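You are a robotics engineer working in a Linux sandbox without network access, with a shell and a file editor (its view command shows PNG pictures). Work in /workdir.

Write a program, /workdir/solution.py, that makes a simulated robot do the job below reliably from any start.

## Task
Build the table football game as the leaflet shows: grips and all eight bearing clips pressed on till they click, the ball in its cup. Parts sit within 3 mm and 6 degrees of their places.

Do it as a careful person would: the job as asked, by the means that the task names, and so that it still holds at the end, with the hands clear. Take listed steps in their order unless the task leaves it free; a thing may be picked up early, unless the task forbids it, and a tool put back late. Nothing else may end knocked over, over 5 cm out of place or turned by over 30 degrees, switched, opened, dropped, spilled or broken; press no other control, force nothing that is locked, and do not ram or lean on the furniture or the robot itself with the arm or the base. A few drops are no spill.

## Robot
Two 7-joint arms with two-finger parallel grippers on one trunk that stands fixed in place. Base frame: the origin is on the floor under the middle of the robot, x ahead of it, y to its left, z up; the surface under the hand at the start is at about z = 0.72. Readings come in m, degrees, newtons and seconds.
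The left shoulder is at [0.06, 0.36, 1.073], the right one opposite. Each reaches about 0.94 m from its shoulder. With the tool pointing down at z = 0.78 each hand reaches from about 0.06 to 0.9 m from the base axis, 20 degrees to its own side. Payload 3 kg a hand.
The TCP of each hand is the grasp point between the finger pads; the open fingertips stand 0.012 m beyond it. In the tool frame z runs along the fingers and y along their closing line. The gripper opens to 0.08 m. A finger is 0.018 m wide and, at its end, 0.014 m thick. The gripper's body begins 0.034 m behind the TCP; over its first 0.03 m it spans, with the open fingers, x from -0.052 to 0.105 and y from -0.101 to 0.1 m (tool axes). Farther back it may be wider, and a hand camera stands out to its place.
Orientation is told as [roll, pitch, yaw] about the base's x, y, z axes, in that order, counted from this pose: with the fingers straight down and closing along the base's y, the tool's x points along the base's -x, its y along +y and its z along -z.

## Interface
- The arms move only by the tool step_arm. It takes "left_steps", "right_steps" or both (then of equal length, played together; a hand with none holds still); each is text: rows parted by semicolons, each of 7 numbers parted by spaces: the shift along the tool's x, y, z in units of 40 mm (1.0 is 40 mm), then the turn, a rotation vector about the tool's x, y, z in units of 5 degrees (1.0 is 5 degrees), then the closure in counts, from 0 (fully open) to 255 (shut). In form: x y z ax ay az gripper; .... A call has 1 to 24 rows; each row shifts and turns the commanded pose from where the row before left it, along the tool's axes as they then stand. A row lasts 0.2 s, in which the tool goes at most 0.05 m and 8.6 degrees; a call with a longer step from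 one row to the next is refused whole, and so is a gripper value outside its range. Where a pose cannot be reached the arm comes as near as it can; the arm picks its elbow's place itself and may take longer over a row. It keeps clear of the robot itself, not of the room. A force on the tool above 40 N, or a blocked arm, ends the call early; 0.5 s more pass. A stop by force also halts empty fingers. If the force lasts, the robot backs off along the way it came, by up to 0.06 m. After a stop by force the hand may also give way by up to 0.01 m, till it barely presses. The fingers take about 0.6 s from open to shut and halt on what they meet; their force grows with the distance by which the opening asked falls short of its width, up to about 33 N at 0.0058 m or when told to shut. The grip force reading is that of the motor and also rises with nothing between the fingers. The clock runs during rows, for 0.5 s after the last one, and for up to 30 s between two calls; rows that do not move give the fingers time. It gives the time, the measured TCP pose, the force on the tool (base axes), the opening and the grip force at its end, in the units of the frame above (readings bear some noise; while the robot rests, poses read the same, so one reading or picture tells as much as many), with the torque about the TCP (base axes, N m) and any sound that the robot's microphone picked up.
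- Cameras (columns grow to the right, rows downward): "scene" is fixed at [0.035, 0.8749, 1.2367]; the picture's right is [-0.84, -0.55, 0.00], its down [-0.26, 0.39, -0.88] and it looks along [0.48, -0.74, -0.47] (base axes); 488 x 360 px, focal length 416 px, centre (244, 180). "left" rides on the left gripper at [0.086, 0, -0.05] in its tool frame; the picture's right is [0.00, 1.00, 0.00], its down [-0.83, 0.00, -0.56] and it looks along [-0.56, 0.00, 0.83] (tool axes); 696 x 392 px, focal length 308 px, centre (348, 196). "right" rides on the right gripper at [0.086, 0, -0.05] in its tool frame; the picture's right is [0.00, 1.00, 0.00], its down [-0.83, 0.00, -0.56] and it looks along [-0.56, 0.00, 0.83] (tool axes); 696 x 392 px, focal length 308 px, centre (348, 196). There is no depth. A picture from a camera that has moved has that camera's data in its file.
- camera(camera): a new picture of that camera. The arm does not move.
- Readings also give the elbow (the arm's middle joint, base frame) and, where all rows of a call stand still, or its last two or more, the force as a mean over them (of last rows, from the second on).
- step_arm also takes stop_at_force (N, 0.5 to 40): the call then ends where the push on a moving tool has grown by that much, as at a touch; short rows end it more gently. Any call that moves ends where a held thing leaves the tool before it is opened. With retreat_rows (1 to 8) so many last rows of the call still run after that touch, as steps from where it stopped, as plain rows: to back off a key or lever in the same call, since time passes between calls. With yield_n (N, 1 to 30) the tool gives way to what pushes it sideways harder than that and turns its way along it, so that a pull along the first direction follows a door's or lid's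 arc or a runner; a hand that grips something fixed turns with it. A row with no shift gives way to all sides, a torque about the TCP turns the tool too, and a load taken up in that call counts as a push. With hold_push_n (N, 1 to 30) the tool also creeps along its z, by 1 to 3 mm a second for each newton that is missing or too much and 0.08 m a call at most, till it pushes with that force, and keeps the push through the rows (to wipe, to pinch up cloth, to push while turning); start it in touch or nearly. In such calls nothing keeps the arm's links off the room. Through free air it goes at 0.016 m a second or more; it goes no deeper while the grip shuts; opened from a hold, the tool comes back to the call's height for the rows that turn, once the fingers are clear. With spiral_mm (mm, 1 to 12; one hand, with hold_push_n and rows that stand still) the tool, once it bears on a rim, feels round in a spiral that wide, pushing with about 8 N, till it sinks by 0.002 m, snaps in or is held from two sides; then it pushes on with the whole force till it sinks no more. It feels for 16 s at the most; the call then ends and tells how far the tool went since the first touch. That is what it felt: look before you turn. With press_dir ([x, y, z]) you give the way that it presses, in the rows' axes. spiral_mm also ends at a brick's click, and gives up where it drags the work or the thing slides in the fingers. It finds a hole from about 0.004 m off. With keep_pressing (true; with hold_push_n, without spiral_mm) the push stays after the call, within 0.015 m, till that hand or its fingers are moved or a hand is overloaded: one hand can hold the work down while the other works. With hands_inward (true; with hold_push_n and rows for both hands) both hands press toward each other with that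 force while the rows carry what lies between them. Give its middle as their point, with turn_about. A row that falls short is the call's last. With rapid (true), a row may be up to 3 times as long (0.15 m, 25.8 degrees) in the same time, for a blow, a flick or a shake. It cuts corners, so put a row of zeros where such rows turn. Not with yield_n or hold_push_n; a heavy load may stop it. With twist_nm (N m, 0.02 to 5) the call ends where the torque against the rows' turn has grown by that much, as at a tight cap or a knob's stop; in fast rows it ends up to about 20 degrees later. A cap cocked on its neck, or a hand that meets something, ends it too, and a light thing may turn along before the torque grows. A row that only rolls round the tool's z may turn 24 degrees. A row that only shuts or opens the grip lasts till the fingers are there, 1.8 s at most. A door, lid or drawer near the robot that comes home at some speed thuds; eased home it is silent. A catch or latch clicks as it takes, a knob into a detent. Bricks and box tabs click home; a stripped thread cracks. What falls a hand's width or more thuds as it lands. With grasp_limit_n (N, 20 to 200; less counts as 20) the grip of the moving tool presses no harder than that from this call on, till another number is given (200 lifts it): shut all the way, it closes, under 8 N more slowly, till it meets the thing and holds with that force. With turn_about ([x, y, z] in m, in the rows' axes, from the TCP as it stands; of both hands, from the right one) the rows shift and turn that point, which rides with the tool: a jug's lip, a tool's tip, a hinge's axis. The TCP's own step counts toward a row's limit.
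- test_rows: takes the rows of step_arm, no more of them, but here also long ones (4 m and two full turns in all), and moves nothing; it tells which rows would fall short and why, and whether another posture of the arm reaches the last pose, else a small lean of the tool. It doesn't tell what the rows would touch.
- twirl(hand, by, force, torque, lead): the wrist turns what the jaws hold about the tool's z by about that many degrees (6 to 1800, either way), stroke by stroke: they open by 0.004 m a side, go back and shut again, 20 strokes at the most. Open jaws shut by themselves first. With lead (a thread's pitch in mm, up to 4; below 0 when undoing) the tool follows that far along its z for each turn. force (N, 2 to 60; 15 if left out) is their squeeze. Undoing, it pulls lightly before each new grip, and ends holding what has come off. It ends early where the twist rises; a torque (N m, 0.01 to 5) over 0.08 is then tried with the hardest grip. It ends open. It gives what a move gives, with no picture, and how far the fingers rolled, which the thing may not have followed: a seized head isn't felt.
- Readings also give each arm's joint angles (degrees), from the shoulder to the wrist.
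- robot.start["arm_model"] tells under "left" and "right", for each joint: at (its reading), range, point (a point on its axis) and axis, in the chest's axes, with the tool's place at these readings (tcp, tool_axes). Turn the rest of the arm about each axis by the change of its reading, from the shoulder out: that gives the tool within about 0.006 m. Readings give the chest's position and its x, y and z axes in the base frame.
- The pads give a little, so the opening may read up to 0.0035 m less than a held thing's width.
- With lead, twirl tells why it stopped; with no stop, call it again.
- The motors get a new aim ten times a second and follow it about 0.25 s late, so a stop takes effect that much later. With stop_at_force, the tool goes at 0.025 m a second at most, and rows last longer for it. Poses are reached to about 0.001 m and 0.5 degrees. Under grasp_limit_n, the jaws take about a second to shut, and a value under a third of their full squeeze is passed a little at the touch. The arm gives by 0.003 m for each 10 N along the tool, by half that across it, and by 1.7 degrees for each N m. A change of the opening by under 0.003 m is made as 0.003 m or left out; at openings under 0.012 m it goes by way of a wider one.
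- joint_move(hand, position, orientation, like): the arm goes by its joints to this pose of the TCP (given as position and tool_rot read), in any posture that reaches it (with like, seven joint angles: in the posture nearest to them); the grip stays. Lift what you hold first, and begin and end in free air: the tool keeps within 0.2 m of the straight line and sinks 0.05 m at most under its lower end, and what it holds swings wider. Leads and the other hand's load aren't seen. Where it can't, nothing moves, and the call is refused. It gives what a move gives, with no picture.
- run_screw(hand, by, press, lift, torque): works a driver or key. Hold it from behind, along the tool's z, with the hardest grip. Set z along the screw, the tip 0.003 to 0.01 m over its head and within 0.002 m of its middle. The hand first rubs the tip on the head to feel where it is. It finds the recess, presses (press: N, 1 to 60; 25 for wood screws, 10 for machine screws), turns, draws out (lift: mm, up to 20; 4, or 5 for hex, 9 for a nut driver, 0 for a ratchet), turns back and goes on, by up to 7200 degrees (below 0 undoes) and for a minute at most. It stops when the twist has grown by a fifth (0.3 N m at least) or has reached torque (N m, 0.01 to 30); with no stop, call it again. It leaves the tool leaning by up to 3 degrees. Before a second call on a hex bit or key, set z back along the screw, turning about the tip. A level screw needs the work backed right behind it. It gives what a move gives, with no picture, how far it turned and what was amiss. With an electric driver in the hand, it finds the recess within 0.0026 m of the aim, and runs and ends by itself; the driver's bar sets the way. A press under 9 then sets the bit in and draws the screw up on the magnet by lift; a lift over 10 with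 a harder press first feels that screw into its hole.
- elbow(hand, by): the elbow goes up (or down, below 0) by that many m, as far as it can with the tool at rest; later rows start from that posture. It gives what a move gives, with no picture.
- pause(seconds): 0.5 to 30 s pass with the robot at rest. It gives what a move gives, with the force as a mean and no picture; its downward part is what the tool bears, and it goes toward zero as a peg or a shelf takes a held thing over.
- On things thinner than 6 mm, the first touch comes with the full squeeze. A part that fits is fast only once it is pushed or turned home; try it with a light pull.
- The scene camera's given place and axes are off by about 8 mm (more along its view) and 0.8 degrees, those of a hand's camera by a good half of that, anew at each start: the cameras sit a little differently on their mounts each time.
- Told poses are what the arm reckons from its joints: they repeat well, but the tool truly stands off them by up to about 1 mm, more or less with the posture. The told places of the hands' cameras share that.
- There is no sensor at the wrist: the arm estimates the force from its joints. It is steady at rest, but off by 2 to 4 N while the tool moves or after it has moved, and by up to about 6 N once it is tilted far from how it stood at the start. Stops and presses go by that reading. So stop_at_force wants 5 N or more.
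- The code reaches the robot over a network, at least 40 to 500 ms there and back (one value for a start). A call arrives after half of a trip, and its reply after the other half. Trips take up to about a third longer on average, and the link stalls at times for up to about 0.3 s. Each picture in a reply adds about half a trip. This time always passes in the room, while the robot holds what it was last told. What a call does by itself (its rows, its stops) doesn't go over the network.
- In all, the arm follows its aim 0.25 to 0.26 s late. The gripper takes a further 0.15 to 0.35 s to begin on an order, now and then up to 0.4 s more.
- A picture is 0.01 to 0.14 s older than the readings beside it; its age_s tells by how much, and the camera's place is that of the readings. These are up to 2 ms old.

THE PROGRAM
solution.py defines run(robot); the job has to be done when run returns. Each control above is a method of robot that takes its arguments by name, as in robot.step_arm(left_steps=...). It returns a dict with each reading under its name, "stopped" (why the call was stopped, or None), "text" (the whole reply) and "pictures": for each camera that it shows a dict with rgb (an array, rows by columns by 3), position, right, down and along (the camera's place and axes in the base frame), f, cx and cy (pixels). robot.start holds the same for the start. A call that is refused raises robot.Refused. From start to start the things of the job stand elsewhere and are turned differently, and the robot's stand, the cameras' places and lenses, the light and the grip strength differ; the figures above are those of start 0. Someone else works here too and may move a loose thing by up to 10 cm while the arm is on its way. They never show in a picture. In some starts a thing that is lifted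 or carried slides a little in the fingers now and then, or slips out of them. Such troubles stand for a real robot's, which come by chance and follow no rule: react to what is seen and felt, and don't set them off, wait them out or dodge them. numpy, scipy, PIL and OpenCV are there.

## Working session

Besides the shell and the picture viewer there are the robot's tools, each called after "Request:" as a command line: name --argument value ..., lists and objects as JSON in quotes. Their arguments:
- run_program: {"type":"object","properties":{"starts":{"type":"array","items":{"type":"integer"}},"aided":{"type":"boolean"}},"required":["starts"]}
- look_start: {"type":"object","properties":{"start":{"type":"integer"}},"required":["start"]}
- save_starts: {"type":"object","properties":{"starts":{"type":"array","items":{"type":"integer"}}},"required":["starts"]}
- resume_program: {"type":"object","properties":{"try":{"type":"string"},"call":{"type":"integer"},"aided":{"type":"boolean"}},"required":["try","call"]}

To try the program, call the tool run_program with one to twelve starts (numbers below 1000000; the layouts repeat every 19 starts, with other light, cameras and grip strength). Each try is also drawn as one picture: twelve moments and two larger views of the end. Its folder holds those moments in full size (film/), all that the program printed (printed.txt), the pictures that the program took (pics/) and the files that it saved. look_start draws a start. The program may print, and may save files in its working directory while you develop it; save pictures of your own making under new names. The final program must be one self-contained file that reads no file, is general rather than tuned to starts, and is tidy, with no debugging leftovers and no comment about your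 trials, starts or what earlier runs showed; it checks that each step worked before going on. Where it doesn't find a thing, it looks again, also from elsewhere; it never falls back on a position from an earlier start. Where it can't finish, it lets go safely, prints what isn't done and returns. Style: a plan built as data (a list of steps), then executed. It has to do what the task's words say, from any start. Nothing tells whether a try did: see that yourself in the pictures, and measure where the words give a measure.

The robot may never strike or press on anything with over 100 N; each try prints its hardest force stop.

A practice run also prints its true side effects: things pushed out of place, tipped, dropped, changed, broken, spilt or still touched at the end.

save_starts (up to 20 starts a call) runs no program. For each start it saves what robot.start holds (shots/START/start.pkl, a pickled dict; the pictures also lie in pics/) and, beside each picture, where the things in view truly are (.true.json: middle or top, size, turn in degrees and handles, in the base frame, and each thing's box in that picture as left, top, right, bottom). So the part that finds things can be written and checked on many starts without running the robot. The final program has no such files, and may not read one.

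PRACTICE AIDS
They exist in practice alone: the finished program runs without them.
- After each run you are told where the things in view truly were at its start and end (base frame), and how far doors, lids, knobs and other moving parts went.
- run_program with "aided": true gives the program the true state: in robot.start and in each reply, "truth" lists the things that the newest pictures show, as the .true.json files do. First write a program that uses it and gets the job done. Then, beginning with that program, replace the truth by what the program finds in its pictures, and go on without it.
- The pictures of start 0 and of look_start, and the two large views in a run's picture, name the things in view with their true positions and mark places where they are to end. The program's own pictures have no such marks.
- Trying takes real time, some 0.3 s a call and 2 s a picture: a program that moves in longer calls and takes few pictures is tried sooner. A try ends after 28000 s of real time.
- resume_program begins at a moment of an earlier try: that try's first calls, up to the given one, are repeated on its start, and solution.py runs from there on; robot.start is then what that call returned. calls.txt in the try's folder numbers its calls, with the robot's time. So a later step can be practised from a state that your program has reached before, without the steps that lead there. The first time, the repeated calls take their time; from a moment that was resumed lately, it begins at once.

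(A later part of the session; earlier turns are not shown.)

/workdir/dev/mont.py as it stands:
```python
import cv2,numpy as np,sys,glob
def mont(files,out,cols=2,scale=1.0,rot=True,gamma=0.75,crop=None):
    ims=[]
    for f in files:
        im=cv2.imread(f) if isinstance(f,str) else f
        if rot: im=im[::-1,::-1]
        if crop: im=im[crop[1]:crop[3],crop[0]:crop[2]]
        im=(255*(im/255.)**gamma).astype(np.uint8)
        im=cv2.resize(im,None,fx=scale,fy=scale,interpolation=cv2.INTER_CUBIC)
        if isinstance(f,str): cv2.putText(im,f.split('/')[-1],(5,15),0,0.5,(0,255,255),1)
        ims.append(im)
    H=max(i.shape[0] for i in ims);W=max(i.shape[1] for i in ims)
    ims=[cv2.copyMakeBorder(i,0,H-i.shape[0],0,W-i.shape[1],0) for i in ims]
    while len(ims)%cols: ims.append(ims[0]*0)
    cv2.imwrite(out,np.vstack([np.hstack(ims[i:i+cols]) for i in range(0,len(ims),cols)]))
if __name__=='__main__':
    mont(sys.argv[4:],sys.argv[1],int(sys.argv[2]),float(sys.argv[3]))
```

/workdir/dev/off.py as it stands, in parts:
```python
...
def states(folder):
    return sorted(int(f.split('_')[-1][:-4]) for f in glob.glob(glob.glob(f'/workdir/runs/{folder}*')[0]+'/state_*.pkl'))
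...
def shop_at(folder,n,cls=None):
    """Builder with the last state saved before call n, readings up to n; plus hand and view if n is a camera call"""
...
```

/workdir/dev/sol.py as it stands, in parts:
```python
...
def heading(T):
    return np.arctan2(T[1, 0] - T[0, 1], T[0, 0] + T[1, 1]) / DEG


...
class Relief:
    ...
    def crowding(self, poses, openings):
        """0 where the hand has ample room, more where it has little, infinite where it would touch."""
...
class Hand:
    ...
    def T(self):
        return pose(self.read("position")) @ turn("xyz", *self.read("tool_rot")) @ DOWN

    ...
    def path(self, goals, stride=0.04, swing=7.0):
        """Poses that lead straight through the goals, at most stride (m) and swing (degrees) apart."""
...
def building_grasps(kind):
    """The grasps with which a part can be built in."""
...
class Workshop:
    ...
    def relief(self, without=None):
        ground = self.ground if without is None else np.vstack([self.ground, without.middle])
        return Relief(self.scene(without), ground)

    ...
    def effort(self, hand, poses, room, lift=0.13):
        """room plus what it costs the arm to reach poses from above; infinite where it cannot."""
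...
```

```bash
cd /workdir; cat dev/parts/i_*.py dev/parts/j_*.py dev/parts/z_*.py; cat dev/drive.py dev/off.py dev/ed.py dev/build.sh; cat dev/tr.sh dev/ctx.sh
```

```text
# ---------------------------------------------------------------- building

CLICK_LIMIT = 35


def ring(radius, count):
    return [(radius * np.cos(angle), radius * np.sin(angle)) for angle in np.arange(count) * 2 * np.pi / count]


# Offsets (mm) from a seat, across the way in, that are tried in turn.
OFFSETS = {"goal": [(1.3, 0), (1.3, 1), (1.3, -1), (2.6, 0), (2.6, 1.8), (2.6, -1.8), (4, 0)],
           "rod": [(x, 0) for x in (0, 0.7, -0.7, 1.4, -1.4, 2.2, -2.2)],
           "clip": [(0, 0), (0, 0.8), (0, -0.8), *product((1.6, -1.6), (0, 0.8, -0.8)), (0, 1.6), (0, -1.6)],
           "grip": [(0, 0), *ring(1.1, 6), *ring(2.1, 10)]}


class Socket:
    """A seat as the holding hand sees it. Its z points back along the way in; lengths are in mm."""

    def __init__(self, hand, seat):
        self.hand, self.seat = hand, seat
        self.axes = turn("x", -90) if hand.held.kind == "grip" else np.eye(4)
        self.inward = -(seat @ self.axes)[:3, 2]

    def tool(self, x, y, height):
        return self.seat @ shift(*at(self.axes, np.multiply((x, y, height), MM))) @ inv(self.hand.held.T)

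    @property
    def height(self):
        return (self.tool(0, 0, 0)[:3, 3] - self.hand.T[:3, 3]) @ self.inward / MM

    def enter(self, offsets, start, end, enough):
        """Feels its way in from start toward end till the part is lower than enough; gives the offset that did it."""
        hand = self.hand
        for offset in offsets:
            hand.feel(self.tool(*offset, start))
            if hand.feel(self.tool(*offset, end), 0.003) and hand.opening < hand.held.grasp.width - 0.003:
                raise Trouble(f"the {hand.held.kind} has slipped out")
            log('enter', offset, f'h{self.height:.1f}', (inv(self.seat @ self.axes) @ hand.T @ hand.held.T)[:2, 3] * 1000)  # DBG
            if self.height < enough:
                return offset
            start = self.height + 2
            hand.move(self.tool(*offset, start))
        raise Trouble(f"the {hand.held.kind} does not go in")


class Builder(Handler):
    """The steps of the plan. Each one checks its result and raises Trouble if it is wanting."""

    def look_round(self, step):
        self.survey()

    def make_room(self, step):
        """Moves the small parts that would be hard to get at once goals and rods are in."""
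        for thing in [thing for thing in self.things if thing.kind in ("clip", "grip", "ball") and thing.score > 0.55]:
            ways = self.any_ways(building_grasps(thing.kind))
            for _ in range(3):
                fixed = [other for other in self.things if other.kind in ("rack", "leaflet", "ring")]
                relief = Relief(scene_of(fixed) + self.game() + self.to_come(), np.vstack([self.ground, thing.middle]))
                if thing not in self.stock(thing.kind, thing.team) or thing.kind == "ring" or self.best_way(thing, ways, relief) or not self.relay(thing, ways):
                    break

    def bring(self, step):
        """Fetches a step's part and holds it over its seat, measured afresh."""
        way = self.fetch(step)
        hand, T = way.hand, self.frame.T
        for _ in range(4):
            goal = self.hover(hand, T @ way.seat @ lead_in(step.kind) @ inv(hand.held.T))
            self.travel(hand, goal)
            view = hand.view()
            self.check_load(hand, view)
            before, T = self.frame.T, self.measure_frame(hand, view)
            if T is None:
                T = self.frame.T
            elif gap(before, T)[0] < 0.004:
                if gap(hand.aim, goal)[0] > 0.001:
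                    self.travel(hand, goal)
                    self.check_load(hand, hand.view())
                hand.clicked = False
                return hand, Socket(hand, T @ way.seat)
        raise Trouble("the frame could not be measured")

    def finish(self, step, hand, seat):
        """Lets go of a part and looks whether it sits."""
        thing = self.let_go(hand)
        view = hand.view()
        result = fit(view, thing.shape, seat, spread(1.5, 0.5, 0.5, 1.5), (6, 4, 3, 2), self.scene(), creases=thing.kind == "goal")
        log('seated', thing.kind, f'{result.score:.2f}', result.count, twist(inv(seat) @ result.T) * 1000)  # DBG
        show(view, [(thing.shape, result.T)], 'seated')  # DBG
        self.built[step] = Thing(step.kind, step.team, min((T for T, _ in seats(step)), key=lambda T: gap(self.frame.T @ T, seat)[1]))

    def lower_goal(self, step):
        """Comes down clear of the pocket's rim, then moves back against it, off the pitch's edge."""
        hand, socket = self.bring(step)
        _, aside = socket.enter(OFFSETS["goal"], 57, 4.8, 6.2)
        socket.enter([(x, aside) for x in (-0.4, -1.2, -2.2)], 4.8, -2.5, 1.6)
        self.finish(step, hand, socket.seat)

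    def lay_rod(self, step):
        hand, socket = self.bring(step)
        socket.enter(OFFSETS["rod"], 23, -3, 2)
        self.finish(step, hand, socket.seat)

    def press_on(self, hand, inward):
        """Pushes harder and harder, giving way to the sides, till it clicks or the force is at its limit."""
        rest, start = hand.force, hand.T
        while not hand.clicked and gap(start, hand.T)[0] < 0.016:
            force = hand.force - rest
            push = -force @ inward
            if push > CLICK_LIMIT or hand.play([pose(inward * 1.5 * MM + (force + push * inward) * 0.06 * MM) @ hand.aim])["stopped"]:
                break
        log('pressed', hand.clicked, f'{-(hand.force - rest) @ inward:.0f}N', f'{gap(start, hand.T)[0] * 1000:.1f}mm')  # DBG

    def press_clip(self, step):
        hand, socket = self.bring(step)
        socket.enter(OFFSETS["clip"], 15, -2, 5)
        self.press_on(hand, socket.inward)
        hand.move(hand.T, settle=True)
        if not hand.clicked:
            raise Trouble("the clip did not click")
        self.finish(step, hand, socket.seat)

    def press_grip(self, step):
        """The other hand's shut fingers stand behind the rod's cap and take the push."""
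        hand, socket = self.bring(step)
        brace = self.other(hand)
        rod = socket.seat @ shift(y=-(BARE_END + 28 - BORE) * MM)
        behind = [rod @ tool((0, (CAP_END - 9) * MM, PAD), yaw) for yaw in (90, -90)]
        stand = behind[self.effort(brace, np.array(behind), np.array([0, 0.5])).argmin()]
        brace.set_opening(0, now=False)
        self.travel(brace, self.hover(brace, pose(socket.inward * 0.007) @ stand), alone=False)
        if brace.feel(pose(socket.inward * 0.007) @ stand) or brace.feel(stand):
            raise Trouble("the bracing hand met something")
        if hand.feel(socket.tool(0, 0, BORE + 6)):
            raise Trouble("the grip met something")
        socket.enter(OFFSETS["grip"], BORE + 6, -6, 12)
        self.press_on(hand, socket.inward)
        home = self.frame.T @ seats(step)[0][0]
        hand.move(socket.tool(0, 0, 0), settle=True)
        brace.move(pose(socket.inward * 0.003) @ stand, self.hover(brace, pose(socket.inward * 0.003) @ stand))
        if not hand.clicked:
            raise Trouble("the grip did not click")
        hand.feel(socket.tool(0, 0, (socket.seat - home)[:3, 3] @ socket.inward / MM))
        self.finish(step, hand, home)

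    def measure_rod(self, step, view):
        """How far (m) a rod has slid from its middle position, and how far (degrees) its men lean."""
        rod = self.built[Step("lay_rod", *step.rod)]
        seat = self.frame.T @ rod_seat(*step.rod)
        others = [item for item in self.scene() if item[0] is not rod.shape]
        freedom = np.array([0.5 * MM, 6 * MM, 0.3 * MM, 1e-6, 8 * DEG, 1e-6])
        starts = [seat @ shift(y=y * MM) @ turn("y", lean) for y, lean in product((0, -9, 9), (0, -14, 14))]
        best = max((fit(view, rod.shape, T, freedom, (10, 6, 4, 2), others, T) for T in starts), key=lambda result: result.score)
        six = twist(inv(seat) @ best.T)
        log('rod', f'{best.score:.2f}', best.count, f'{six[1] * 1000:.1f}mm {six[4] / DEG:.1f}deg')  # DBG
        show(view, [(rod.shape, best.T)], 'rod')  # DBG
        if best.score < 0.45:
            raise Trouble("the rod is not seen in its bearings")
        return six[1], six[4] / DEG

    def straighten(self, step):
        """Pinching a man stands him upright; then the rod is slid to the middle."""
        grasps = [grasp_at((0, y, 4), yaw, 0, 10.8, 22, roll=0) for y, yaw in product(MEN[step.rod[0]], (90, -90))]
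        rod = self.built[Step("lay_rod", *step.rod)]
        relief = Relief([item for item in self.scene() if item[0] is not rod.shape], self.ground)
        ways = self.any_ways(grasps)
        way = ways[self.pick_costs([self.frame.T @ rod.T], ways, relief).argmin()]
        hand = way.hand
        for _ in range(4):
            hand.set_opening(0.08, now=False)
            self.travel(hand, raised(self.frame.T @ rod.T @ way.grasp.T, 0.1))
            view = hand.view()
            T = self.measure_frame(hand, view)
            if T is None:
                continue
            slide, lean = self.measure_rod(step, view)
            if abs(slide) < 1.5 * MM and abs(lean) < 3.5:
                return
            goal = T @ rod.T @ shift(y=slide) @ way.grasp.T
            hand.set_opening(way.grasp.opening, now=False)
            hand.move(self.hover(hand, goal))
            if hand.feel(goal):
                raise Trouble("the hand met something on its way to the rod")
            hand.set_opening(0)
            hand.feel(T @ rod.T @ way.grasp.T, 0.003, 10)
            hand.set_opening(way.grasp.opening)
            hand.move(self.hover(hand, hand.aim))
        raise Trouble("the rod does not stay straight")

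    def place_ball(self, step):
        hand, socket = self.bring(step)
        socket.enter([(0, 0)], 9, -3, 4)
        self.finish(step, hand, socket.seat)

    def clear_hands(self, step):
        for hand in self.hands:
            if not hand.parked:
                self.park(hand)

    def recover(self):
        """After a trouble: frees both hands and looks at the place again."""
        self.bad_trips.append(self.last_trip)
        where = self.last_trip[0].T[:3, 3]
        for hand in self.hands:
            if hand.held and hand.opening < hand.held.grasp.width - 0.003:
                hand.held = None
            if not hand.held and not hand.parked:
                hand.set_opening(min(0.08, hand.opening + 0.008))
            if at(hand.aim, self.bulk(hand))[:, 2].min() < SAFE_LEVEL:
                hand.feel(self.hover(hand, hand.aim), force=15)
        for hand in self.hands:
            load = hand.held
            if load:
                place = None if load.kind in MEN else self.choose_spot(hand, load, load.grasp, self.any_ways(building_grasps(load.kind)))
                self.set_down(hand, load.home if place is None else place)
        self.look_again(where)


# ---------------------------------------------------------------- the plan

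RODS = sorted(SLOTS, key=lambda rod: rod[1] != "red")
PLAN = [
    Step("look_round"),
    Step("make_room"),
    *(Step("lower_goal", "goal", team) for team in ("red", "blue")),
    Step("make_room"),
    *(Step("lay_rod", *rod) for rod in RODS),
    *(Step("press_clip", "clip", rod=rod, wall=wall) for wall in (1, -1) for rod in SLOTS),
    *(Step("press_grip", "grip", rod[1], rod) for rod in RODS),
    *(Step("straighten", rod=rod) for rod in SLOTS),
    Step("place_ball", "ball"),
    Step("clear_hands"),
]
TRIES = 5


def carry_out(builder, step):
    """Tries a step till it has worked; tells whether it has."""
    builder.bad_trips.clear()
    for attempt in range(TRIES):
        try:
            if attempt and builder.ground is not None:
                builder.recover()
            getattr(builder, step.action)(step)
            return True
        except Trouble as trouble:
            print(f"{step}: {trouble}")
            log('TROUBLE', step, trouble)  # DBG
    return False


def run(robot):
    builder = Builder(robot)
    for number, step in enumerate(PLAN):
        if not carry_out(builder, step):
            print("Not done:", "; ".join(map(str, PLAN[number:])))
            return
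    print("The game is built.")
def log(*a): pass  # DBG
def show(*a): pass  # DBG
def truth(hand, T):  # DBG
    seen = [t for t in (hand.readings.get('truth') or []) if isinstance(t, dict)]  # DBG
    middle = at(T, hand.held.shape.middle)  # DBG
    t = min(seen, key=lambda t: np.linalg.norm(middle - t['centre']), default=None)  # DBG
    if t is None or np.linalg.norm(middle - t['centre']) > 0.03: return ''  # DBG
    return f"true{np.round((t['centre'] - middle) * 1000, 1).tolist()} tilt{t['tilt']}"  # DBG
"""dev only: runs the plan with a trace, saving the state before each step"""
import sys,os,time,traceback,shutil,importlib.util
os.environ['OMP_NUM_THREADS']=os.environ['OPENBLAS_NUM_THREADS']='1'
sys.path.insert(0,'/workdir/dev')
import cv2; cv2.setNumThreads(1)
import sol,harness
def drive(robot,resume=None,only=None,until=None,maxfails=1,tries=None):
    fails=0; sol.TRIES=tries or sol.TRIES
    shutil.copy('/workdir/dev/sol.py','sol_used.py')
    if resume: shop,rec,first=harness.restore(robot,sol,*resume,sol.Builder)
    else:
        rec=harness.start(robot,sol); shop=sol.Builder(rec); first=0
    t0=time.time()
    try:
        for k,step in enumerate(sol.PLAN):
            if k<first or (only and k not in only): continue
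            if until is not None and k>=until: break
            if k: harness.save(shop,rec,k)
            rec.note('   ## STEP',k,step,f'cpu{time.process_time():.0f} real{time.time()-t0:.0f}')
            if not sol.carry_out(shop,step):
                print('GAVE UP at',k,step); fails+=1
                if fails>=maxfails: break
                try: shop.recover()
                except sol.Trouble as e: print(e); break
        else: print('built')
    except Exception:
        print(''.join(traceback.format_exc().splitlines(True)[-7:])); rec.note(traceback.format_exc())
    harness.save(shop,rec,k)
    print(f'calls {rec.n} t {shop.readings["t"]:.0f} cpu {time.process_time():.0f} real {time.time()-t0:.0f}')
import sys,pickle,glob,time; sys.path.insert(0,'/workdir/dev')
from sol import *
from mont import mont
np.set_printoptions(precision=3,suppress=True,linewidth=200)
def survey(s): return pickle.load(open(glob.glob(f'/workdir/runs/00[89]_start{s}/log.pkl')[0],'rb'))
def tcp(r,side): return pose(r[side+'_position'])@turn('xyz',*r[side+'_tool_rot'])@DOWN
def view_of(e,fix=np.eye(4)):
    side,r,p,t=e
    return View(p,fix,[(fingers_model(r[side+'_grip_width']),tcp(r,side))])
def draw(view, things, scale=2, creases=True, gamma=0.8):
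    im = (255 * (view.image[:, :, ::-1] / 255.) ** gamma).astype(np.uint8)
    im = cv2.resize(im, None, fx=scale, fy=scale, interpolation=cv2.INTER_CUBIC)
    for k, (shape, T) in enumerate(things):
        o = view.outline(shape, T, things[:k] + things[k + 1:], spacing=2.5, creases=creases)
        for uv, p in zip(o.pixels, o.paints):
            cv2.circle(im, tuple(int(v) for v in ((uv + 0.5) * scale - 0.5) * 16), 10, (0, 255, 255) if p[0] != p[1] else (255, 0, 255), -1, cv2.LINE_AA, 4)
    return im
def showmaps(v):
    im=np.full(v.image.shape,110.)
    for n,c in dict(red=(0,0,255),blue=(255,60,0),green=(0,200,0),wood=(60,170,220),black=(0,0,0),white=(255,255,255)).items():
        im+=v.colours[n][...,None]*(np.array(c)-110.)
    im[v.covered(v.hand)]*=0.6
    return np.clip(im,0,255).astype(np.uint8)
def residuals(view,shape,T,others,scale=2,reach=4,creases=False):
    im = (255 * (view.image[:, :, ::-1] / 255.) ** 0.8).astype(np.uint8)
    im = cv2.resize(im, None, fx=scale, fy=scale, interpolation=cv2.INTER_CUBIC)
    o=view.search(view.outline(shape,T,others,creases=creases),reach)
    for uv,n,d,s in zip(o.pixels,o.normals,o.offsets,o.strength):
        P=lambda p: tuple(int(v) for v in ((p + 0.5) * scale - 0.5) * 16)
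        c=(255,0,255) if s<6 else (0,255,0) if abs(d)<0.6 else (0,255,255) if abs(d)<1.2 else (0,0,255)
        cv2.circle(im,P(uv),14,c,-1,cv2.LINE_AA,4)
        if s>=6 and abs(d)>0.6: cv2.line(im,P(uv),P(uv+n*d*4),c,1,cv2.LINE_AA,4)
    return im
def recall(folder,n,state):
    """(shop, hand, view) for camera call n of a recorded run; state = (folder,n) of a saved state"""
    import harness,sol
    st=pickle.load(open(glob.glob(f'/workdir/runs/{state[0]}*/state_{state[1]}.pkl')[0],'rb'))
    L=harness.load(glob.glob(f'/workdir/runs/{folder}*')[0])
    last=max(int(l.split()[0]) for l in open(glob.glob(f'/workdir/runs/{folder}*/trace.txt')[0]) if l[0].isdigit())
    k=len(L)-1-(last-n)
    class R: start=dict(st['readings']); Refused=Exception
    shop=Workshop(R); shop.__dict__.update(st['shop'])
    for h,d in zip(shop.hands,st['hands']): h.__dict__.update(d)
    for name,a,r in L[1:k+1]:
        if isinstance(r,dict): shop.readings.update({x:y for x,y in r.items() if x!='pictures'})
    name,a,r=L[k]; hand=shop.hands[a['camera']=='right']
    return shop,hand,hand.view(harness.unpack(r)['pictures'][hand.side])
def states(folder):
    return sorted(int(f.split('_')[-1][:-4]) for f in glob.glob(glob.glob(f'/workdir/runs/{folder}*')[0]+'/state_*.pkl'))
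_L={}
def shop_at(folder,n,cls=None):
    """Builder with the last state saved before call n, readings up to n; plus hand and view if n is a camera call"""
    import harness,sol
    path=glob.glob(f'/workdir/runs/{folder}*')[0]
    k0=max([k for k in states(folder) if k<=n] or [states(folder)[0]])
    st=pickle.load(open(f'{path}/state_{k0}.pkl','rb'))
    if path not in _L: _L[path]=harness.load(path)
    L=_L[path]
    last=max(int(l.split()[0]) for l in open(path+'/trace.txt') if l[0].isdigit())
    k=len(L)-1-(last-n)
    class R: start=dict(st['readings']); Refused=Exception
    shop=(cls or Builder)(R); shop.__dict__.update(st['shop'])
    for h,d in zip(shop.hands,st['hands']): h.__dict__.update(d)
    for name,a,r in L[1:k+1]:
        if isinstance(r,dict): shop.readings.update({x:y for x,y in r.items() if x!='pictures'})
    name,a,r=L[k]
    if name!='camera': return shop,None,None
    hand=shop.hands[a['camera']=='right']
    return shop,hand,hand.view(harness.unpack(r)['pictures'][hand.side])
def cams(folder):
    return [int(l.split()[0]) for l in open(glob.glob(f'/workdir/runs/{folder}*/trace.txt')[0]) if l[0].isdigit() and l.split()[1]=='camera']
def wire(im,view,pts,color=(0,255,255),scale=1):
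    pts=np.array(pts); P=np.vstack([np.linspace(a,b,40) for a,b in zip(pts,np.roll(pts,-1,0))])
    uv,d=view.project(P)
    for p in uv[d>0.03]: cv2.circle(im,tuple(int(x) for x in np.clip((p+.5)*scale,-1e4,1e4)),1,color,-1)
P='/workdir/dev/parts/'
import glob
def _p(p): return glob.glob(P+p+'_*.py')[0] if len(p)==1 else p
def sub(p,old,new):
    p=_p(p); s=open(p).read(); assert s.count(old)==1,(p,old,s.count(old)); open(p,'w').write(s.replace(old,new))
def cut(p,start,end,new):
    p=_p(p); s=open(p).read(); a=s.index(start); b=s.index(end,a) if end else len(s); open(p,'w').write(s[:a]+new+s[b:])
cat /workdir/dev/parts/[a-z]_*.py > /workdir/dev/sol.py
# usage: tr.sh folder from [to]
awk -v a=$2 -v b=${3:-99999} '/^[0-9]/{n=$1} n>=a && n<=b' /workdir/runs/$1*/trace.txt | sed "s/step_arm/s/; s/joint_move/J/; s/, /,/g; s/{'stop_at_force': \([0-9]*\)}/saf\1/; s/stopped in row \([0-9]*\) ([a-z]* hand): the force on the tool changed.*/TOUCH\1/" | cut -c1-${4:-200}
# usage: ctx.sh folder [before] [width] : lines before each TROUBLE
grep -B${2:-8} 'TROUBLE' /workdir/runs/$1*/trace.txt | sed "s/step_arm/s/; s/joint_move/J/; s/, /,/g; s/{'stop_at_force': \([0-9]*\)}/saf\1/; s/stopped in row \([0-9]*\) ([a-z]* hand): the force on the tool changed.*/TOUCH\1/" | cut -c1-${3:-170}
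```

```bash
cd /workdir; cat dev/harness.py; ls runs | tail -30; ls runs/020_start1 | head -20; ls runs/020_start1/film; ls dev
```

```text
"""dev only: records calls and replies; replays a recording up to a call for resume_program"""
import pickle,time,os,json,numpy as np,cv2
KNOWN={'stopped','text','t','pictures','truth'}
class Rec:
    def __init__(s,robot):
        s.robot=robot; s.start=robot.start; s.Refused=robot.Refused; s.n=0; s.log=[]; s.f=open('trace.txt','w'); s.keep(('start',{},robot.start))
    def keep(s,e):
        name,a,r=e
        if isinstance(r,dict):
            r=dict(r); r['pictures']={k:dict(p,rgb=cv2.imencode('.png',p['rgb'])[1]) for k,p in (r.get('pictures') or {}).items() if k!='scene' or name!='start'}
        with open('rec.pkl','ab') as f: pickle.dump((name,a,r),f)
    def note(s,*a):
        print(*a,file=s.f,flush=True)
    def __getattr__(s,name):
        def call(**a):
            s.n+=1
            try: r=getattr(s.robot,name)(**a)
            except s.Refused as e:
                s.keep((name,a,str(e))); s.note(s.n,name,'REFUSED',e); raise
            s.keep((name,a,r))
            if name!='camera':
                sides=[h for h in('left','right') if h+'_steps' in a or a.get('hand')==h] or ['left','right']
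                opt={k:v for k,v in a.items() if not k.endswith('steps') and k not in('hand','position','orientation','like')}
                s.note(s.n,name,opt or '','t%.1f'%r['t'],*[f"{h[0]} p{np.round(np.array(r[h+'_position'])*1000,1).tolist()} r{r[h+'_tool_rot']} F{r[h+'_contact_force']} w{r[h+'_grip_width']*1000:.1f}" for h in sides],r.get('stopped') or '',*[f'{k}={v}' for k,v in r.items() if k not in KNOWN and not k.startswith(('left','right','chest'))])
            else: s.note(s.n,'camera',a['camera'])
            return r
        return call
def load(folder):
    out=[]
    with open(folder+'/rec.pkl','rb') as f:
        while True:
            try: name,a,r=pickle.load(f)
            except EOFError: return out
            out.append((name,a,r))
def unpack(r):
    return dict(r,pictures={k:dict(p,rgb=cv2.imdecode(p['rgb'],1)) for k,p in r['pictures'].items()})
class End(BaseException): pass
class Replay:
    """feeds the recorded replies up to call `upto`, then goes live (or raises End)"""
    def __init__(s,folder,upto=None,live=None):
        s.log=load(folder); s.n=0; s.upto=len(s.log)-1 if upto is None else upto; s.live=live; s.start=unpack(s.log[0][2])
        s.Refused=live.Refused if live else type('Refused',(Exception,),{})
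    def __getattr__(s,name):
        def call(**a):
            s.n+=1
            if s.n>s.upto:
                if s.live is None: raise End()
                return getattr(s.live,name)(**a)
            nm,b,r=s.log[s.n]
            if nm!=name: print('REPLAY DIVERGED at',s.n,nm,name); raise End()
            if isinstance(r,str): raise s.Refused(r)
            return unpack(r)
        return call
def attach(sol,rec):
    import off
    def log(*a): rec.note('   #',*[np.round(x,4 if np.abs(x).max()<1.2 else 2).tolist() if isinstance(x,np.ndarray) else (round(x,4) if isinstance(x,float) else x) for x in a])
    def show(view,things,name): cv2.imwrite(f'v{rec.count():03d}_{name}.jpg',off.draw(view,things,scale=2,creases=False)[::-1,::-1])
    sol.log,sol.show=log,show
class Quiet:
    pass
def start(robot,sol,folder=None,upto=None):
    rep=Replay(folder,upto,robot) if folder else None
    rec=Rec(rep or robot); rec.count=lambda: rec.n
    attach(sol,rec); return rec

def save(shop,rec,extra=None):
    st=dict(shop={k:v for k,v in shop.__dict__.items() if k not in('hands','readings','robot','last_trip','bad_trips')},
            readings={k:v for k,v in shop.readings.items() if k!='pictures'},
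            hands=[{k:v for k,v in h.__dict__.items() if k not in('robot','readings','chain')} for h in shop.hands],extra=extra)
    pickle.dump(st,open(f'state_{rec.n}.pkl','wb')); rec.note('   @ state',rec.n)
def restore(robot,sol,folder,n,cls=None):
    import glob
    folder=glob.glob(f'/workdir/runs/{folder}*')[0]
    st=pickle.load(open(f'{folder}/state_{n}.pkl','rb'))
    rec=start(robot,sol); rec.n=n; rec.start=dict(st['readings'],pictures={})
    shop=(cls or sol.Workshop)(rec); shop.__dict__.update(st['shop'])
    for h,d in zip(shop.hands,st['hands']): h.__dict__.update(d)
    return shop,rec,st['extra']
008_start2
008_start3
008_start4
008_start5
008_start6
008_start7
008_start8
008_start9
009_start12
009_start13
009_start14
009_start15
009_start16
009_start17
009_start18
010_start0
011_start0
012_start0
012_start7
013_start0
014_start0
015_start0
016_start0
017_start0
018_start0
019_start0
020_start1
020_start2
020_start3
020_start4
calls.txt
film
film.png
pics
printed.txt
rec.pkl
sol_used.py
solution.py
state_120.pkl
state_176.pkl
state_204.pkl
state_226.pkl
state_246.pkl
state_264.pkl
state_284.pkl
state_308.pkl
state_334.pkl
state_364.pkl
state_398.pkl
state_426.pkl
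00_0s.png
01_36s.png
02_95s.png
03_140s.png
04_211s.png
05_307s.png
06_424s.png
07_580s.png
08_802s.png
09_941s.png
10_1099s.png
11_1239s.png
__pycache__
arm.py
base.py
base2.py
build.sh
ctx.sh
drive.py
ed.py
enters.py
fitdims.py
fitframe.py
fitrod.py
harness.py
loads.py
mont.py
off.py
parts
sol.py
t_cal.py
t_cmd.py
t_find.py
t_leaf.py
t_plan.py
t_plan0.py
top.py
tr.sh
vis.py
```

View /workdir/start0/pics/000_scene.png

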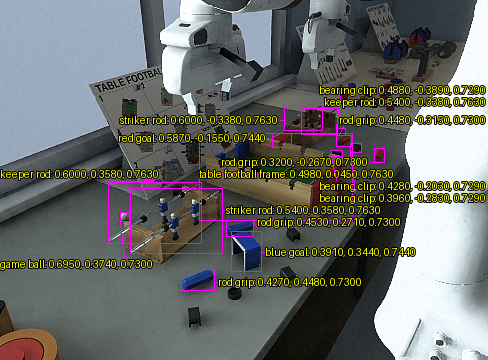

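```bash
cd /workdir; grep -n "thud\|left the tool\|TROUBLE" runs/019_start0/trace.txt runs/020_start*/trace.txt | cut -c1-260; for s in 1 2 3 4; do grep -c . runs/020_start$s/trace.txt; done
```

```text
runs/019_start0/trace.txt:215:   # TROUBLE lower goal blue goal the goal does not go in
runs/019_start0/trace.txt:249:192 joint_move  t324.2 l p[641.2, -102.9, 869.5] r[-0.2, -0.1, 174.4] F[-1.0, 0.4, -0.7] w5.0 stopped (left hand): the held thing left the tool; the commanded pose is now the measured one heard=thud stopped (left hand)=the held th
runs/019_start0/trace.txt:250:   # TROUBLE lower goal blue goal the left arm was stopped: stopped (left hand): the held thing left the tool; the commanded pose is now the measured one
runs/019_start0/trace.txt:578:   # TROUBLE lower goal blue goal the goal could not be taken
runs/019_start0/trace.txt:1000:   # TROUBLE lower goal blue goal the goal could not be taken
runs/019_start0/trace.txt:1370:   # TROUBLE lower goal blue goal the goal could not be taken
runs/020_start1/trace.txt:652:   # TROUBLE press clip clip on the red striker rod at the wall without the cup the fingers did not shut on the clip as they should
runs/020_start1/trace.txt:701:   # TROUBLE press clip clip on the blue keeper rod at the wall without the cup there is no room to take the clip
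runs/020_start1/trace.txt:737:   # TROUBLE press clip clip on the blue keeper rod at the wall without the cup there is no room to take the clip
runs/020_start2/trace.txt:157:   # TROUBLE lower goal red goal something is in the way of the goal
runs/020_start2/trace.txt:184:   # TROUBLE lower goal red goal the hand met something on its way to the goal
runs/020_start2/trace.txt:342:   # TROUBLE lay rod blue striker the striker does not go in
runs/020_start2/trace.txt:1052:   # TROUBLE straighten on the red keeper rod the rod does not stay straight
runs/020_start3/trace.txt:373:   # TROUBLE press clip clip on the red keeper rod at the cup's wall the clip does not go in
runs/020_start3/trace.txt:401:   # TROUBLE press clip clip on the red keeper rod at the cup's wall the fingers did not shut on the clip as they should
runs/020_start3/trace.txt:1093:   # TROUBLE place ball ball the ball does not go in
runs/020_start4/trace.txt:191:149 joint_move  t275.2 r p[720.7, -8.0, 894.7] r[0.2, -0.1, -1.3] F[-0.1, -0.9, -0.2] w0.0 stopped (right hand): the held thing left the tool; the commanded pose is now the measured one stopped (right hand)=the held thing left the
runs/020_start4/trace.txt:192:   # TROUBLE lower goal blue goal the right arm was stopped: stopped (right hand): the held thing left the tool; the commanded pose is now the measured one
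runs/020_start4/trace.txt:430:   # TROUBLE lower goal blue goal no goal is to be seen
runs/020_start4/trace.txt:887:   # TROUBLE press clip clip on the blue keeper rod at the wall without the cup joint_move was refused: it found no way there; nothing moved
1116
1174
1142
1338
```

View /workdir/runs/020_start1/film.png

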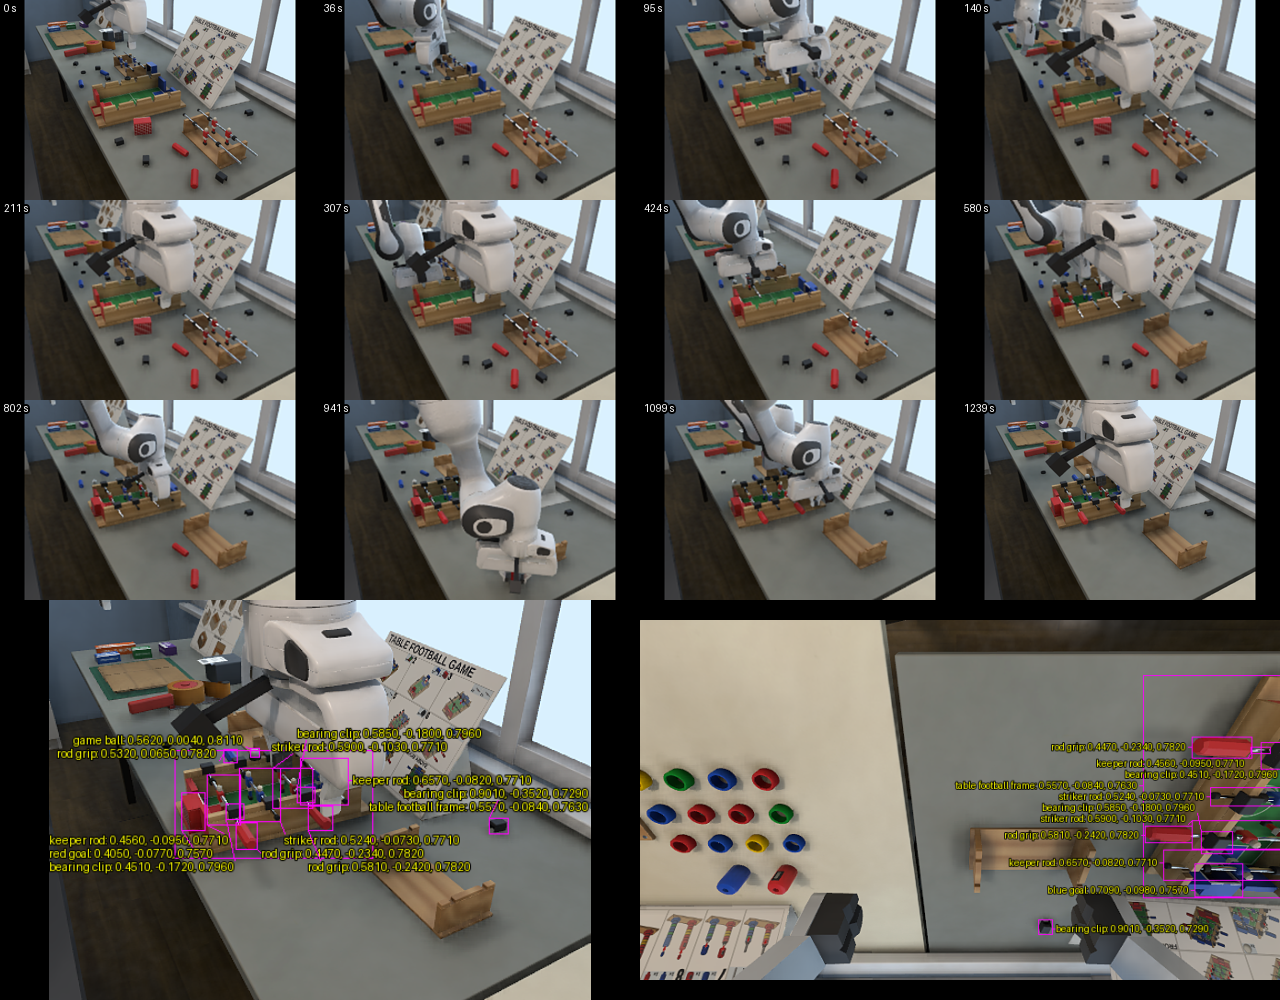

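```bash
cd /workdir; grep -c "# take" runs/019_start0/trace.txt; awk '/# take/{n++; print n, $3,$4,$5,$6,$7,$8} /left the tool/{print "DROP"}' runs/019_start0/trace.txt | head -12; echo; awk '/# take/{n++; print n, $3,$4,$5,$6,$7,$8} /left the tool/{print "DROP"}' runs/020_start4/trace.txt | head -12; sh dev/tr.sh 020_start4 140 150 220; sh dev/tr.sh 019_start0 180 193 220; tail -12 runs/020_start1/trace.txt | cut -c1-200
```

```text
31
1 left blue grip [0.4536, 0.271, 0.73]
2 left clip [0.6727, 0.2211, 0.72] grasp
3 right clip [0.6995, -0.0961, 0.72] grasp
4 right clip [0.4809, -0.1308, 0.72] grasp
5 right red goal [0.5863, -0.1539, 0.72]
6 right blue goal [0.3909, 0.3442, 0.72]
7 left blue goal [0.6384, -0.1375, 0.72]
DROP
DROP
8 right blue goal [0.6296, -0.1185, 0.72]
9 right blue goal [0.6253, -0.1137, 0.72]
10 right blue goal [0.6193, -0.1154, 0.72]

1 right red grip [0.5404, -0.3101, 0.73]
2 left clip [0.4446, 0.2121, 0.72] grasp
3 left clip [0.5058, 0.1987, 0.72] grasp
4 right red goal [0.5159, -0.1795, 0.72]
5 right blue goal [0.3396, 0.157, 0.72]
6 right blue goal [0.4033, 0.1494, 0.72]
DROP
DROP
7 right red keeper [0.5893, -0.325, 0.7751]
8 right red striker [0.6498, -0.3253, 0.7751]
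9 left blue striker [0.5912, 0.346, 0.7751]
10 left blue keeper [0.6513, 0.3464, 0.7749]
140 J  t260.3 r p[400.7,155.9,870.1] r[0.0,-0.2,111.7] F[-1.2,0.0,-0.3] w80.0 
141 s  t262.6 r p[400.5,157.1,827.1] r[0.0,-0.2,111.7] F[-2.4,-0.5,0.4] w80.0 
142 camera right
   # inspect goal 0.80 7198 [-0.39,-0.76,0.0,0.0,-0.0,-9.47]
143 s  t264.5 r p[399.7,156.8,826.9] r[0.0,-0.2,111.2] F[-2.0,-1.0,0.1] w70.1 
144 s saf7 t267.6 r p[399.6,156.8,767.2] r[0.0,-0.2,111.2] F[-0.5,0.6,2.0] w70.1 
145 s  t269.4 r p[399.7,156.7,767.3] r[0.0,-0.2,111.2] F[-0.5,0.5,2.0] w57.4 
146 camera right
   # load goal [0.96,0.96,0.96,0.01,0.02] 87 w57.4 [-0.1219,0.1025,0.0] true[-0.5,0.6,0.2] tilt0
147 s  t271.3 r p[399.5,157.0,862.4] r[0.1,-0.2,111.2] F[-1.5,0.7,-0.2] w57.4 
148 s  t272.3 r p[399.3,156.4,894.9] r[0.0,-0.2,111.2] F[-0.8,0.3,-1.4] w57.4 
149 J  t275.2 r p[720.7,-8.0,894.7] r[0.2,-0.1,-1.3] F[-0.1,-0.9,-0.2] w0.0 stopped (right hand): the held thing left the tool; the commanded pose is now the measured one stopped (right hand)=the held thing left the tool
   # TROUBLE lower goal blue goal the right arm was stopped: stopped (right hand): the held thing left the tool; the commanded pose is now the measured one
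150 s  t276.6 r p[719.8,-8.3,895.1] r[0.1,0.2,-1.2] F[-0.5,-0.3,0.2] w7.9 
180 J  t302.7 l p[640.9,39.6,933.6] r[-0.1,18.9,0.0] F[-1.6,0.3,0.2] w79.5 
181 s  t303.9 l p[640.9,39.6,933.6] r[-0.1,18.9,-0.1] F[-1.6,0.2,0.2] w79.5 
182 camera left
   # noted 
   # take left blue goal [0.6384,-0.1375,0.72] grasp [-8.0,-0.0,47.0] 0.3 0
183 J  t312.1 l p[633.0,-131.6,870.7] r[0.2,-0.2,134.5] F[-0.8,0.2,-0.2] w79.5 
184 s  t313.5 l p[633.0,-131.4,827.0] r[0.2,-0.2,134.5] F[-0.9,0.0,-1.0] w79.5 
185 camera left
   # inspect goal 0.81 27208 [0.42,-0.13,0.0,0.0,0.0,6.07]
186 s  t315.1 l p[633.3,-132.0,827.0] r[0.2,-0.2,134.5] F[-1.0,0.0,-1.0] w69.6 
187 s saf7 t318.1 l p[633.3,-132.3,767.4] r[0.2,-0.2,134.5] F[-2.1,-0.7,0.4] w69.6 
188 s  t319.8 l p[633.4,-132.2,767.4] r[0.2,-0.2,134.5] F[-2.0,-0.7,0.3] w57.8 
189 camera left
   # load goal 0.65 179 w57.8 [-0.34,-0.95,-7.34]
190 s  t321.2 l p[632.9,-131.8,862.3] r[0.2,-0.3,134.5] F[-1.9,0.5,-1.4] w57.8 
191 s  t322.0 l p[632.8,-132.1,869.3] r[0.2,-0.2,134.5] F[-1.5,0.6,-1.9] w57.8 
192 J  t324.2 l p[641.2,-102.9,869.5] r[-0.2,-0.1,174.4] F[-1.0,0.4,-0.7] w5.0 stopped (left hand): the held thing left the tool; the commanded pose is now the measured one heard=thud stopped (left hand)=the held thing l
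   # TROUBLE lower goal blue goal the left arm was stopped: stopped (left hand): the held thing left the tool; the commanded pose is now the measured one
193 s  t325.4 l p[641.3,-103.8,870.1] r[-0.2,-0.2,174.8] F[-1.0,0.0,-0.3] w12.9 
834 step_arm {'stop_at_force': 6} t1231.5 l p[561.8, 3.5, 820.1] r[0.0, 0.1, -108.8] F[0.8, 0.6, 1.7] w17.8 stopped in row 5 (left hand): the force on the tool changed by as much as was asked; the com
   # enter (0, 0) h1.2 [0.0707, 0.419]
835 step_arm  t1232.9 l p[561.8, 3.5, 820.1] r[0.0, 0.1, -108.2] F[0.2, 0.7, 1.7] w33.8 
836 step_arm  t1234.2 l p[561.5, 3.5, 850.0] r[0.0, 0.1, -108.3] F[-0.2, -1.4, 0.3] w33.8 
837 camera left
   # seated ball 0.94 90 [-0.5, -0.29, 0.69, -1.03, -0.7, -1.8]
   @ state 837
   ## STEP 26 clear hands cpu130 real1355
838 step_arm  t1235.3 l p[561.0, 3.3, 869.7] r[0.0, 0.1, -108.2] F[-1.5, -0.7, 1.9] w33.8 
839 joint_move  t1237.7 l p[399.6, 539.9, 1039.9] r[-0.2, -0.2, 0.0] F[1.6, -0.8, 0.2] w33.8 
840 step_arm  t1238.9 l p[399.8, 539.7, 1039.8] r[-0.1, -0.1, 0.1] F[1.6, -1.0, 0.6] w33.8 
   @ state 840
```

```bash
cd /workdir; cat dev/loads.py dev/enters.py; grep -h "# load clip" runs/020_start3/trace.txt | cut -c1-150 | head -40; grep -h "# enter" runs/020_start3/trace.txt | sed 's/np.float64//g' | cut -c1-80 | head -70
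```

```text
import sys,re,glob
for f in sorted(sum((glob.glob(f'/workdir/runs/{a}*/trace.txt') for a in sys.argv[1:]),[])):
    out=[];first=True;n=0
    for l in open(f):
        if l[0].isdigit(): n=l.split()[0]
        if '# take' in l: first=True
        m=re.search(r'# load (\w+) \[(.*?)\] (\d+) w(\S+) \[(.*?)\] ?(.*)',l)
        if m:
            sc=max(map(float,m[2].split(','))); d=[float(x) for x in m[5].split(',')]
            tr=re.search(r'\[(.*?)\] tilt(\d+)',m[6]); t=''
            if tr:
                v=[float(x) for x in tr[1].split(',')]; t=f' T{v[2]:.1f}'+(f'/xy{(v[0]**2+v[1]**2)**.5:.0f}' if abs(v[0])+abs(v[1])>2.5 else '')+(f'/{tr[2]}deg' if tr[2] not in('0','90') else '')
            out.append((f'| {n}{m[1][:2]} ' if first else '> ')+f'{sc:.2f} {d[1]:.1f}'+(f' {d[2]:.1f}d' if abs(d[2])>0.3 else '')+('' if first and '/' not in t else t)); first=False
    print(f.split('/')[-2],' '.join(out))
import sys,re,glob
for f in sorted(sum((glob.glob(f'/workdir/runs/{a}*/trace.txt') for a in sys.argv[1:]),[])):
    out={};side='';rot=''
    for l in open(f):
        m=re.search(r'## STEP (\d+) (\w+) (\w+)',l)
        if m: key=m[1]+m[3][:2]
        m=re.search(r' ([lr]) p\[.*?\] r\[(.*?)\]',l)
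        if m and l[0].isdigit(): side=m[1]; rot=[round(float(x)) for x in m[2].split(',')]
        m=re.search(r'# enter \((.*?)\) h(\S+) \[(.*?)\]',l)
        if m: out.setdefault(key,[]).append((side,rot,[round(float(x),1) for x in m[1].split(',')],m[2],[round(float(x),1) for x in m[3].split(',')]))
    print(f.split('/')[-2],' | '.join(f"{k}{v[-1][0]} "+(f"n{len(v)} {v[-1][2]} " if len(v)>1 else '')+f"h{v[-1][3]} {v[-1][4]}".replace(' ','',9).replace('[',' [') for k,v in out.items()))
   # load clip [0.79, 0.79, 0.79, 0.29, 0.62] 54 w25.6 [-0.058, -0.1402, -0.0001] true[0.0, 0.5, 0.0] tilt0
   # load clip [0.65, 0.66, 0.65, 0.18, 0.17] 59 w18.4 [-0.3497, 0.948, -0.0] true[0.4, -0.1, 0.0] tilt0
   # load clip [0.72, 0.72, 0.27, 0.2, 0.16] 64 w18.4 [-0.8802, 1.1285, -0.0] 
   # load clip [0.88, 0.88, 0.49, 0.18, 0.18] 42 w18.4 [0.3749, 0.7228, -0.0] 
   # load clip [0.64, 0.64, 0.42, 0.23, 0.23] 56 w18.4 [-0.41, 1.58, -0.0] 
   # load clip [0.63, 0.63, 0.53, 0.28, 0.17] 55 w18.4 [-0.2591, -0.1642, -0.0] 
   # load clip [0.77, 0.75, 0.77, 0.38, 0.22] 79 w18.4 [1.59, -0.62, -0.0] 
   # load clip [0.28, 0.29, 0.19, 0.19, 0.17] 94 w18.4 [0.26, 2.36, 0.0] 
   # load clip [0.66, 0.65, 0.66, 0.22, 0.23] 60 w18.4 [-0.0755, -0.7881, -0.0] true[0.2, 0.8, 0.0] tilt0
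   # load clip [0.6, 0.61, 0.26, 0.2, 0.04] 69 w18.4 [-1.06, 2.57, -0.0] true[0.7, -0.5, -0.3] tilt0
   # load clip [0.68, 0.68, 0.53, 0.23, 0.15] 58 w18.4 [-0.249, 1.0786, -0.0] true[1.2, 1.0, 0.0] tilt0
   # load clip [0.62, 0.63, 0.57, 0.22, 0.13] 59 w18.3 [-0.2676, -0.012, -0.0] true[1.8, -0.1, -1.1] tilt0
   # load clip [0.64, 0.64, 0.64, 0.28, 0.23] 59 w18.4 [0.4749, 0.3126, -0.0] true[-0.8, 0.2, 0.0] tilt0
   # load clip [0.65, 0.65, 0.65, 0.34, 0.34] 59 w18.4 [-0.6155, -0.0474, -0.0001] true[-0.8, 0.6, 0.6] tilt0
   # load clip [0.65, 0.65, 0.65, 0.26, 0.24] 60 w18.4 [-0.0467, -0.428, -0.0] true[0.0, 0.1, -0.0] tilt0
   # load clip [0.85, 0.69, 0.87, 0.22, 0.16] 59 w18.3 [-0.7325, -0.3638, 0.0] true[0.3, 0.1, -0.6] tilt0
   # load clip [0.82, 0.82, 0.5, 0.28, 0.32] 64 w18.4 [1.21, 0.53, 0.0] 
   # load clip [0.74, 0.74, 0.49, 0.24, 0.2] 55 w18.4 [-1.34, 1.16, 0.0] 
   # load clip [0.78, 0.78, 0.78, 0.28, 0.24] 56 w18.4 [-0.3926, -0.2069, 0.0] 
   # enter (1.3, 0) h53.6 [1.49, 0.27]
   # enter (1.3, 1) h53.2 [1.11, 1.21]
   # enter (1.3, -1) h8.7 [1.54, -1.08]
   # enter (2.6, 0) h5.0 [2.47, 0.52]
   # enter (-0.4, 0) h0.6 [0.0732, 0.156]
   # enter (1.3, 0) h4.7 [1.1877, 0.162]
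   # enter (-0.4, 0) h1.2 [0.8123, 0.0477]
   # enter (0, 0) h-0.2 [0.1026, -0.7678]
   # enter (0, 0) h1.3 [0.0119, -0.2972]
   # enter (0, 0) h0.9 [0.0875, -0.094]
   # enter (0, 0) h6.1 [-0.2198, 0.0684]
   # enter (0.7, 0) h5.6 [0.6627, 0.266]
   # enter (-0.7, 0) h-0.0 [-0.4117, -0.3624]
   # enter (0, 0) h12.1 [0.0794, -0.1304]
   # enter (0, 0.8) h12.2 [0.5888, 0.73]
   # enter (0, -0.8) h12.2 [0.3435, -0.7053]
   # enter (1.6, 0) h12.0 [1.57, 0.03]
   # enter (1.6, 0.8) h12.2 [2.2, 0.71]
   # enter (1.6, -0.8) h11.9 [1.58, -0.97]
   # enter (-1.6, 0) h10.7 [-1.28, 0.33]
   # enter (-1.6, 0.8) h10.5 [-1.0017, 0.5584]
   # enter (-1.6, -0.8) h10.7 [-1.26, 0.13]
   # enter (0, 1.6) h11.8 [0.03, 1.27]
   # enter (0, -1.6) h11.8 [0.24, -1.62]
   # enter (0, 0) h10.1 [-0.6903, 0.0279]
   # enter (0, 0.8) h11.7 [0.2407, 0.7276]
   # enter (0, -0.8) h10.6 [-0.6793, -0.0727]
   # enter (1.6, 0) h11.7 [1.74, -0.12]
   # enter (1.6, 0.8) h11.6 [1.84, 0.8]
   # enter (1.6, -0.8) h11.7 [1.57, -0.44]
   # enter (-1.6, 0) h1.9 [-0.9661, 0.0148]
   # enter (0, 0) h11.3 [-0.6803, -0.1315]
   # enter (0, 0.8) h11.3 [-0.4796, 0.7957]
   # enter (0, -0.8) h2.1 [0.369, -0.5213]
   # enter (0, 0) h12.5 [-0.4946, 0.2577]
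   # enter (0, 0.8) h12.2 [-0.573, 0.0486]
   # enter (0, -0.8) h4.3 [-0.4131, -0.5068]
   # enter (0, 0) h12.8 [0.0502, 0.1667]
   # enter (0, 0.8) h12.7 [0.4468, 0.915]
   # enter (0, -0.8) h12.5 [0.2333, -0.6187]
   # enter (1.6, 0) h13.0 [1.0867, -0.1263]
   # enter (1.6, 0.8) h12.7 [1.78, 0.95]
   # enter (1.6, -0.8) h12.6 [2.08, -0.93]
   # enter (-1.6, 0) h3.2 [-1.37, 0.21]
   # enter (0, 0) h2.1 [0.6009, 0.3903]
   # enter (0, 0) h2.6 [0.3037, 0.222]
   # enter (0, 0) h12.8 [-0.4773, -0.2708]
   # enter (0, 0.8) h12.6 [-0.194, 0.8935]
   # enter (0, -0.8) h12.5 [0.3031, -0.9647]
   # enter (1.6, 0) h11.5 [1.54, -0.33]
   # enter (1.6, 0.8) h3.4 [1.76, 0.5]
   # enter (0, 0) h19.4 [-0.2139, -0.6241]
   # enter ((1.1), (0.0)) h1.1 [0.8483, -0.6671]
   # enter (0, 0) h22.9 [0.1208, -0.711]
   # enter ((1.1), (0.0)) h5.2 [1.0712, -0.5353]
   # enter (0, 0) h21.6 [-0.0643, -0.7874]
   # enter ((1.1), (0.0)) h-0.1 [1.43, -0.6]
   # enter (0, 0) h-2.8 [0.6905, -0.6082]
   # enter (0, 0) h4.3 [0.2867, -0.3146]
   # enter (0, 0) h1.2 [-0.419, -0.4564]
```

```bash
cd /workdir; export OMP_NUM_THREADS=1 OPENBLAS_NUM_THREADS=1; cat > tmp/d5.py <<'E'
import sys; sys.path.insert(0,'/workdir/dev')
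from off import *
print(states('020_start1'))
shop,_,_=shop_at('020_start1',522)
t=[t for t in shop.things if t.kind=='clip']
for c in t:
    print(c.T[:3,3],heading(c.T),c.score)
    rel=shop.relief(c)
    G=building_grasps('clip')
    P=np.array([c.T@g.T for g in G])
    print(rel.crowding(P,[g.opening for g in G]))
    for h in shop.hands: print(h.side,shop.effort(h,P,np.zeros(len(P))),shop.effort(h,P,np.zeros(len(P)),0))
print([(t.kind,t.T[:3,3]) for t in shop.things])
E
python tmp/d5.py; grep -n "0.90\|@90" runs/020_start1/trace.txt | cut -c1-200 | head
```

```text
[120, 176, 204, 226, 246, 264, 284, 308, 334, 364, 398, 426, 451, 479, 522, 557, 600, 645, 696, 742, 769, 782, 795, 818, 837, 840]
[ 0.901 -0.351  0.72 ] -8.082700331711745 0.9106631329382758
[inf inf inf inf inf inf inf inf inf inf inf inf]
left [inf inf inf inf inf inf inf inf inf inf inf inf] [inf inf inf inf inf inf inf inf inf inf inf inf]
right [  inf   inf   inf   inf   inf 0.005   inf   inf 0.002 0.007   inf   inf] [  inf   inf   inf   inf   inf 0.005   inf   inf 0.002 0.007   inf   inf]
[('rack', array([0.668, 0.245, 0.72 ])), ('leaflet', array([ 0.798, -0.1  ,  0.72 ])), ('grip', array([ 0.531, -0.524,  0.73 ])), ('grip', array([ 0.561, -0.407,  0.73 ])), ('grip', array([0.409, 0.198, 0.73 ])), ('grip', array([0.539, 0.26 , 0.73 ])), ('ring', array([0.453, 0.335, 0.72 ])), ('clip', array([ 0.901, -0.351,  0.72 ])), ('rack', array([ 0.67 , -0.424,  0.72 ])), ('ball', array([0.469, 0.189, 0.73 ]))]
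44:   # noted rgoal:0.86@504,-256 rgrip:0.87@531,-523 rgrip:0.89@561,-407 bgrip:0.94@407,198 bgrip:0.93@540,262 bgoal:0.85@756,170 clip:0.69@445,459 ring:0.92@452,335 clip:0.88@531,342 clip:0.90@534,1
988:   # frame 0.90 1125 [0.48, 1.09, 0.36, 2.91, -0.47, -4.07]
```

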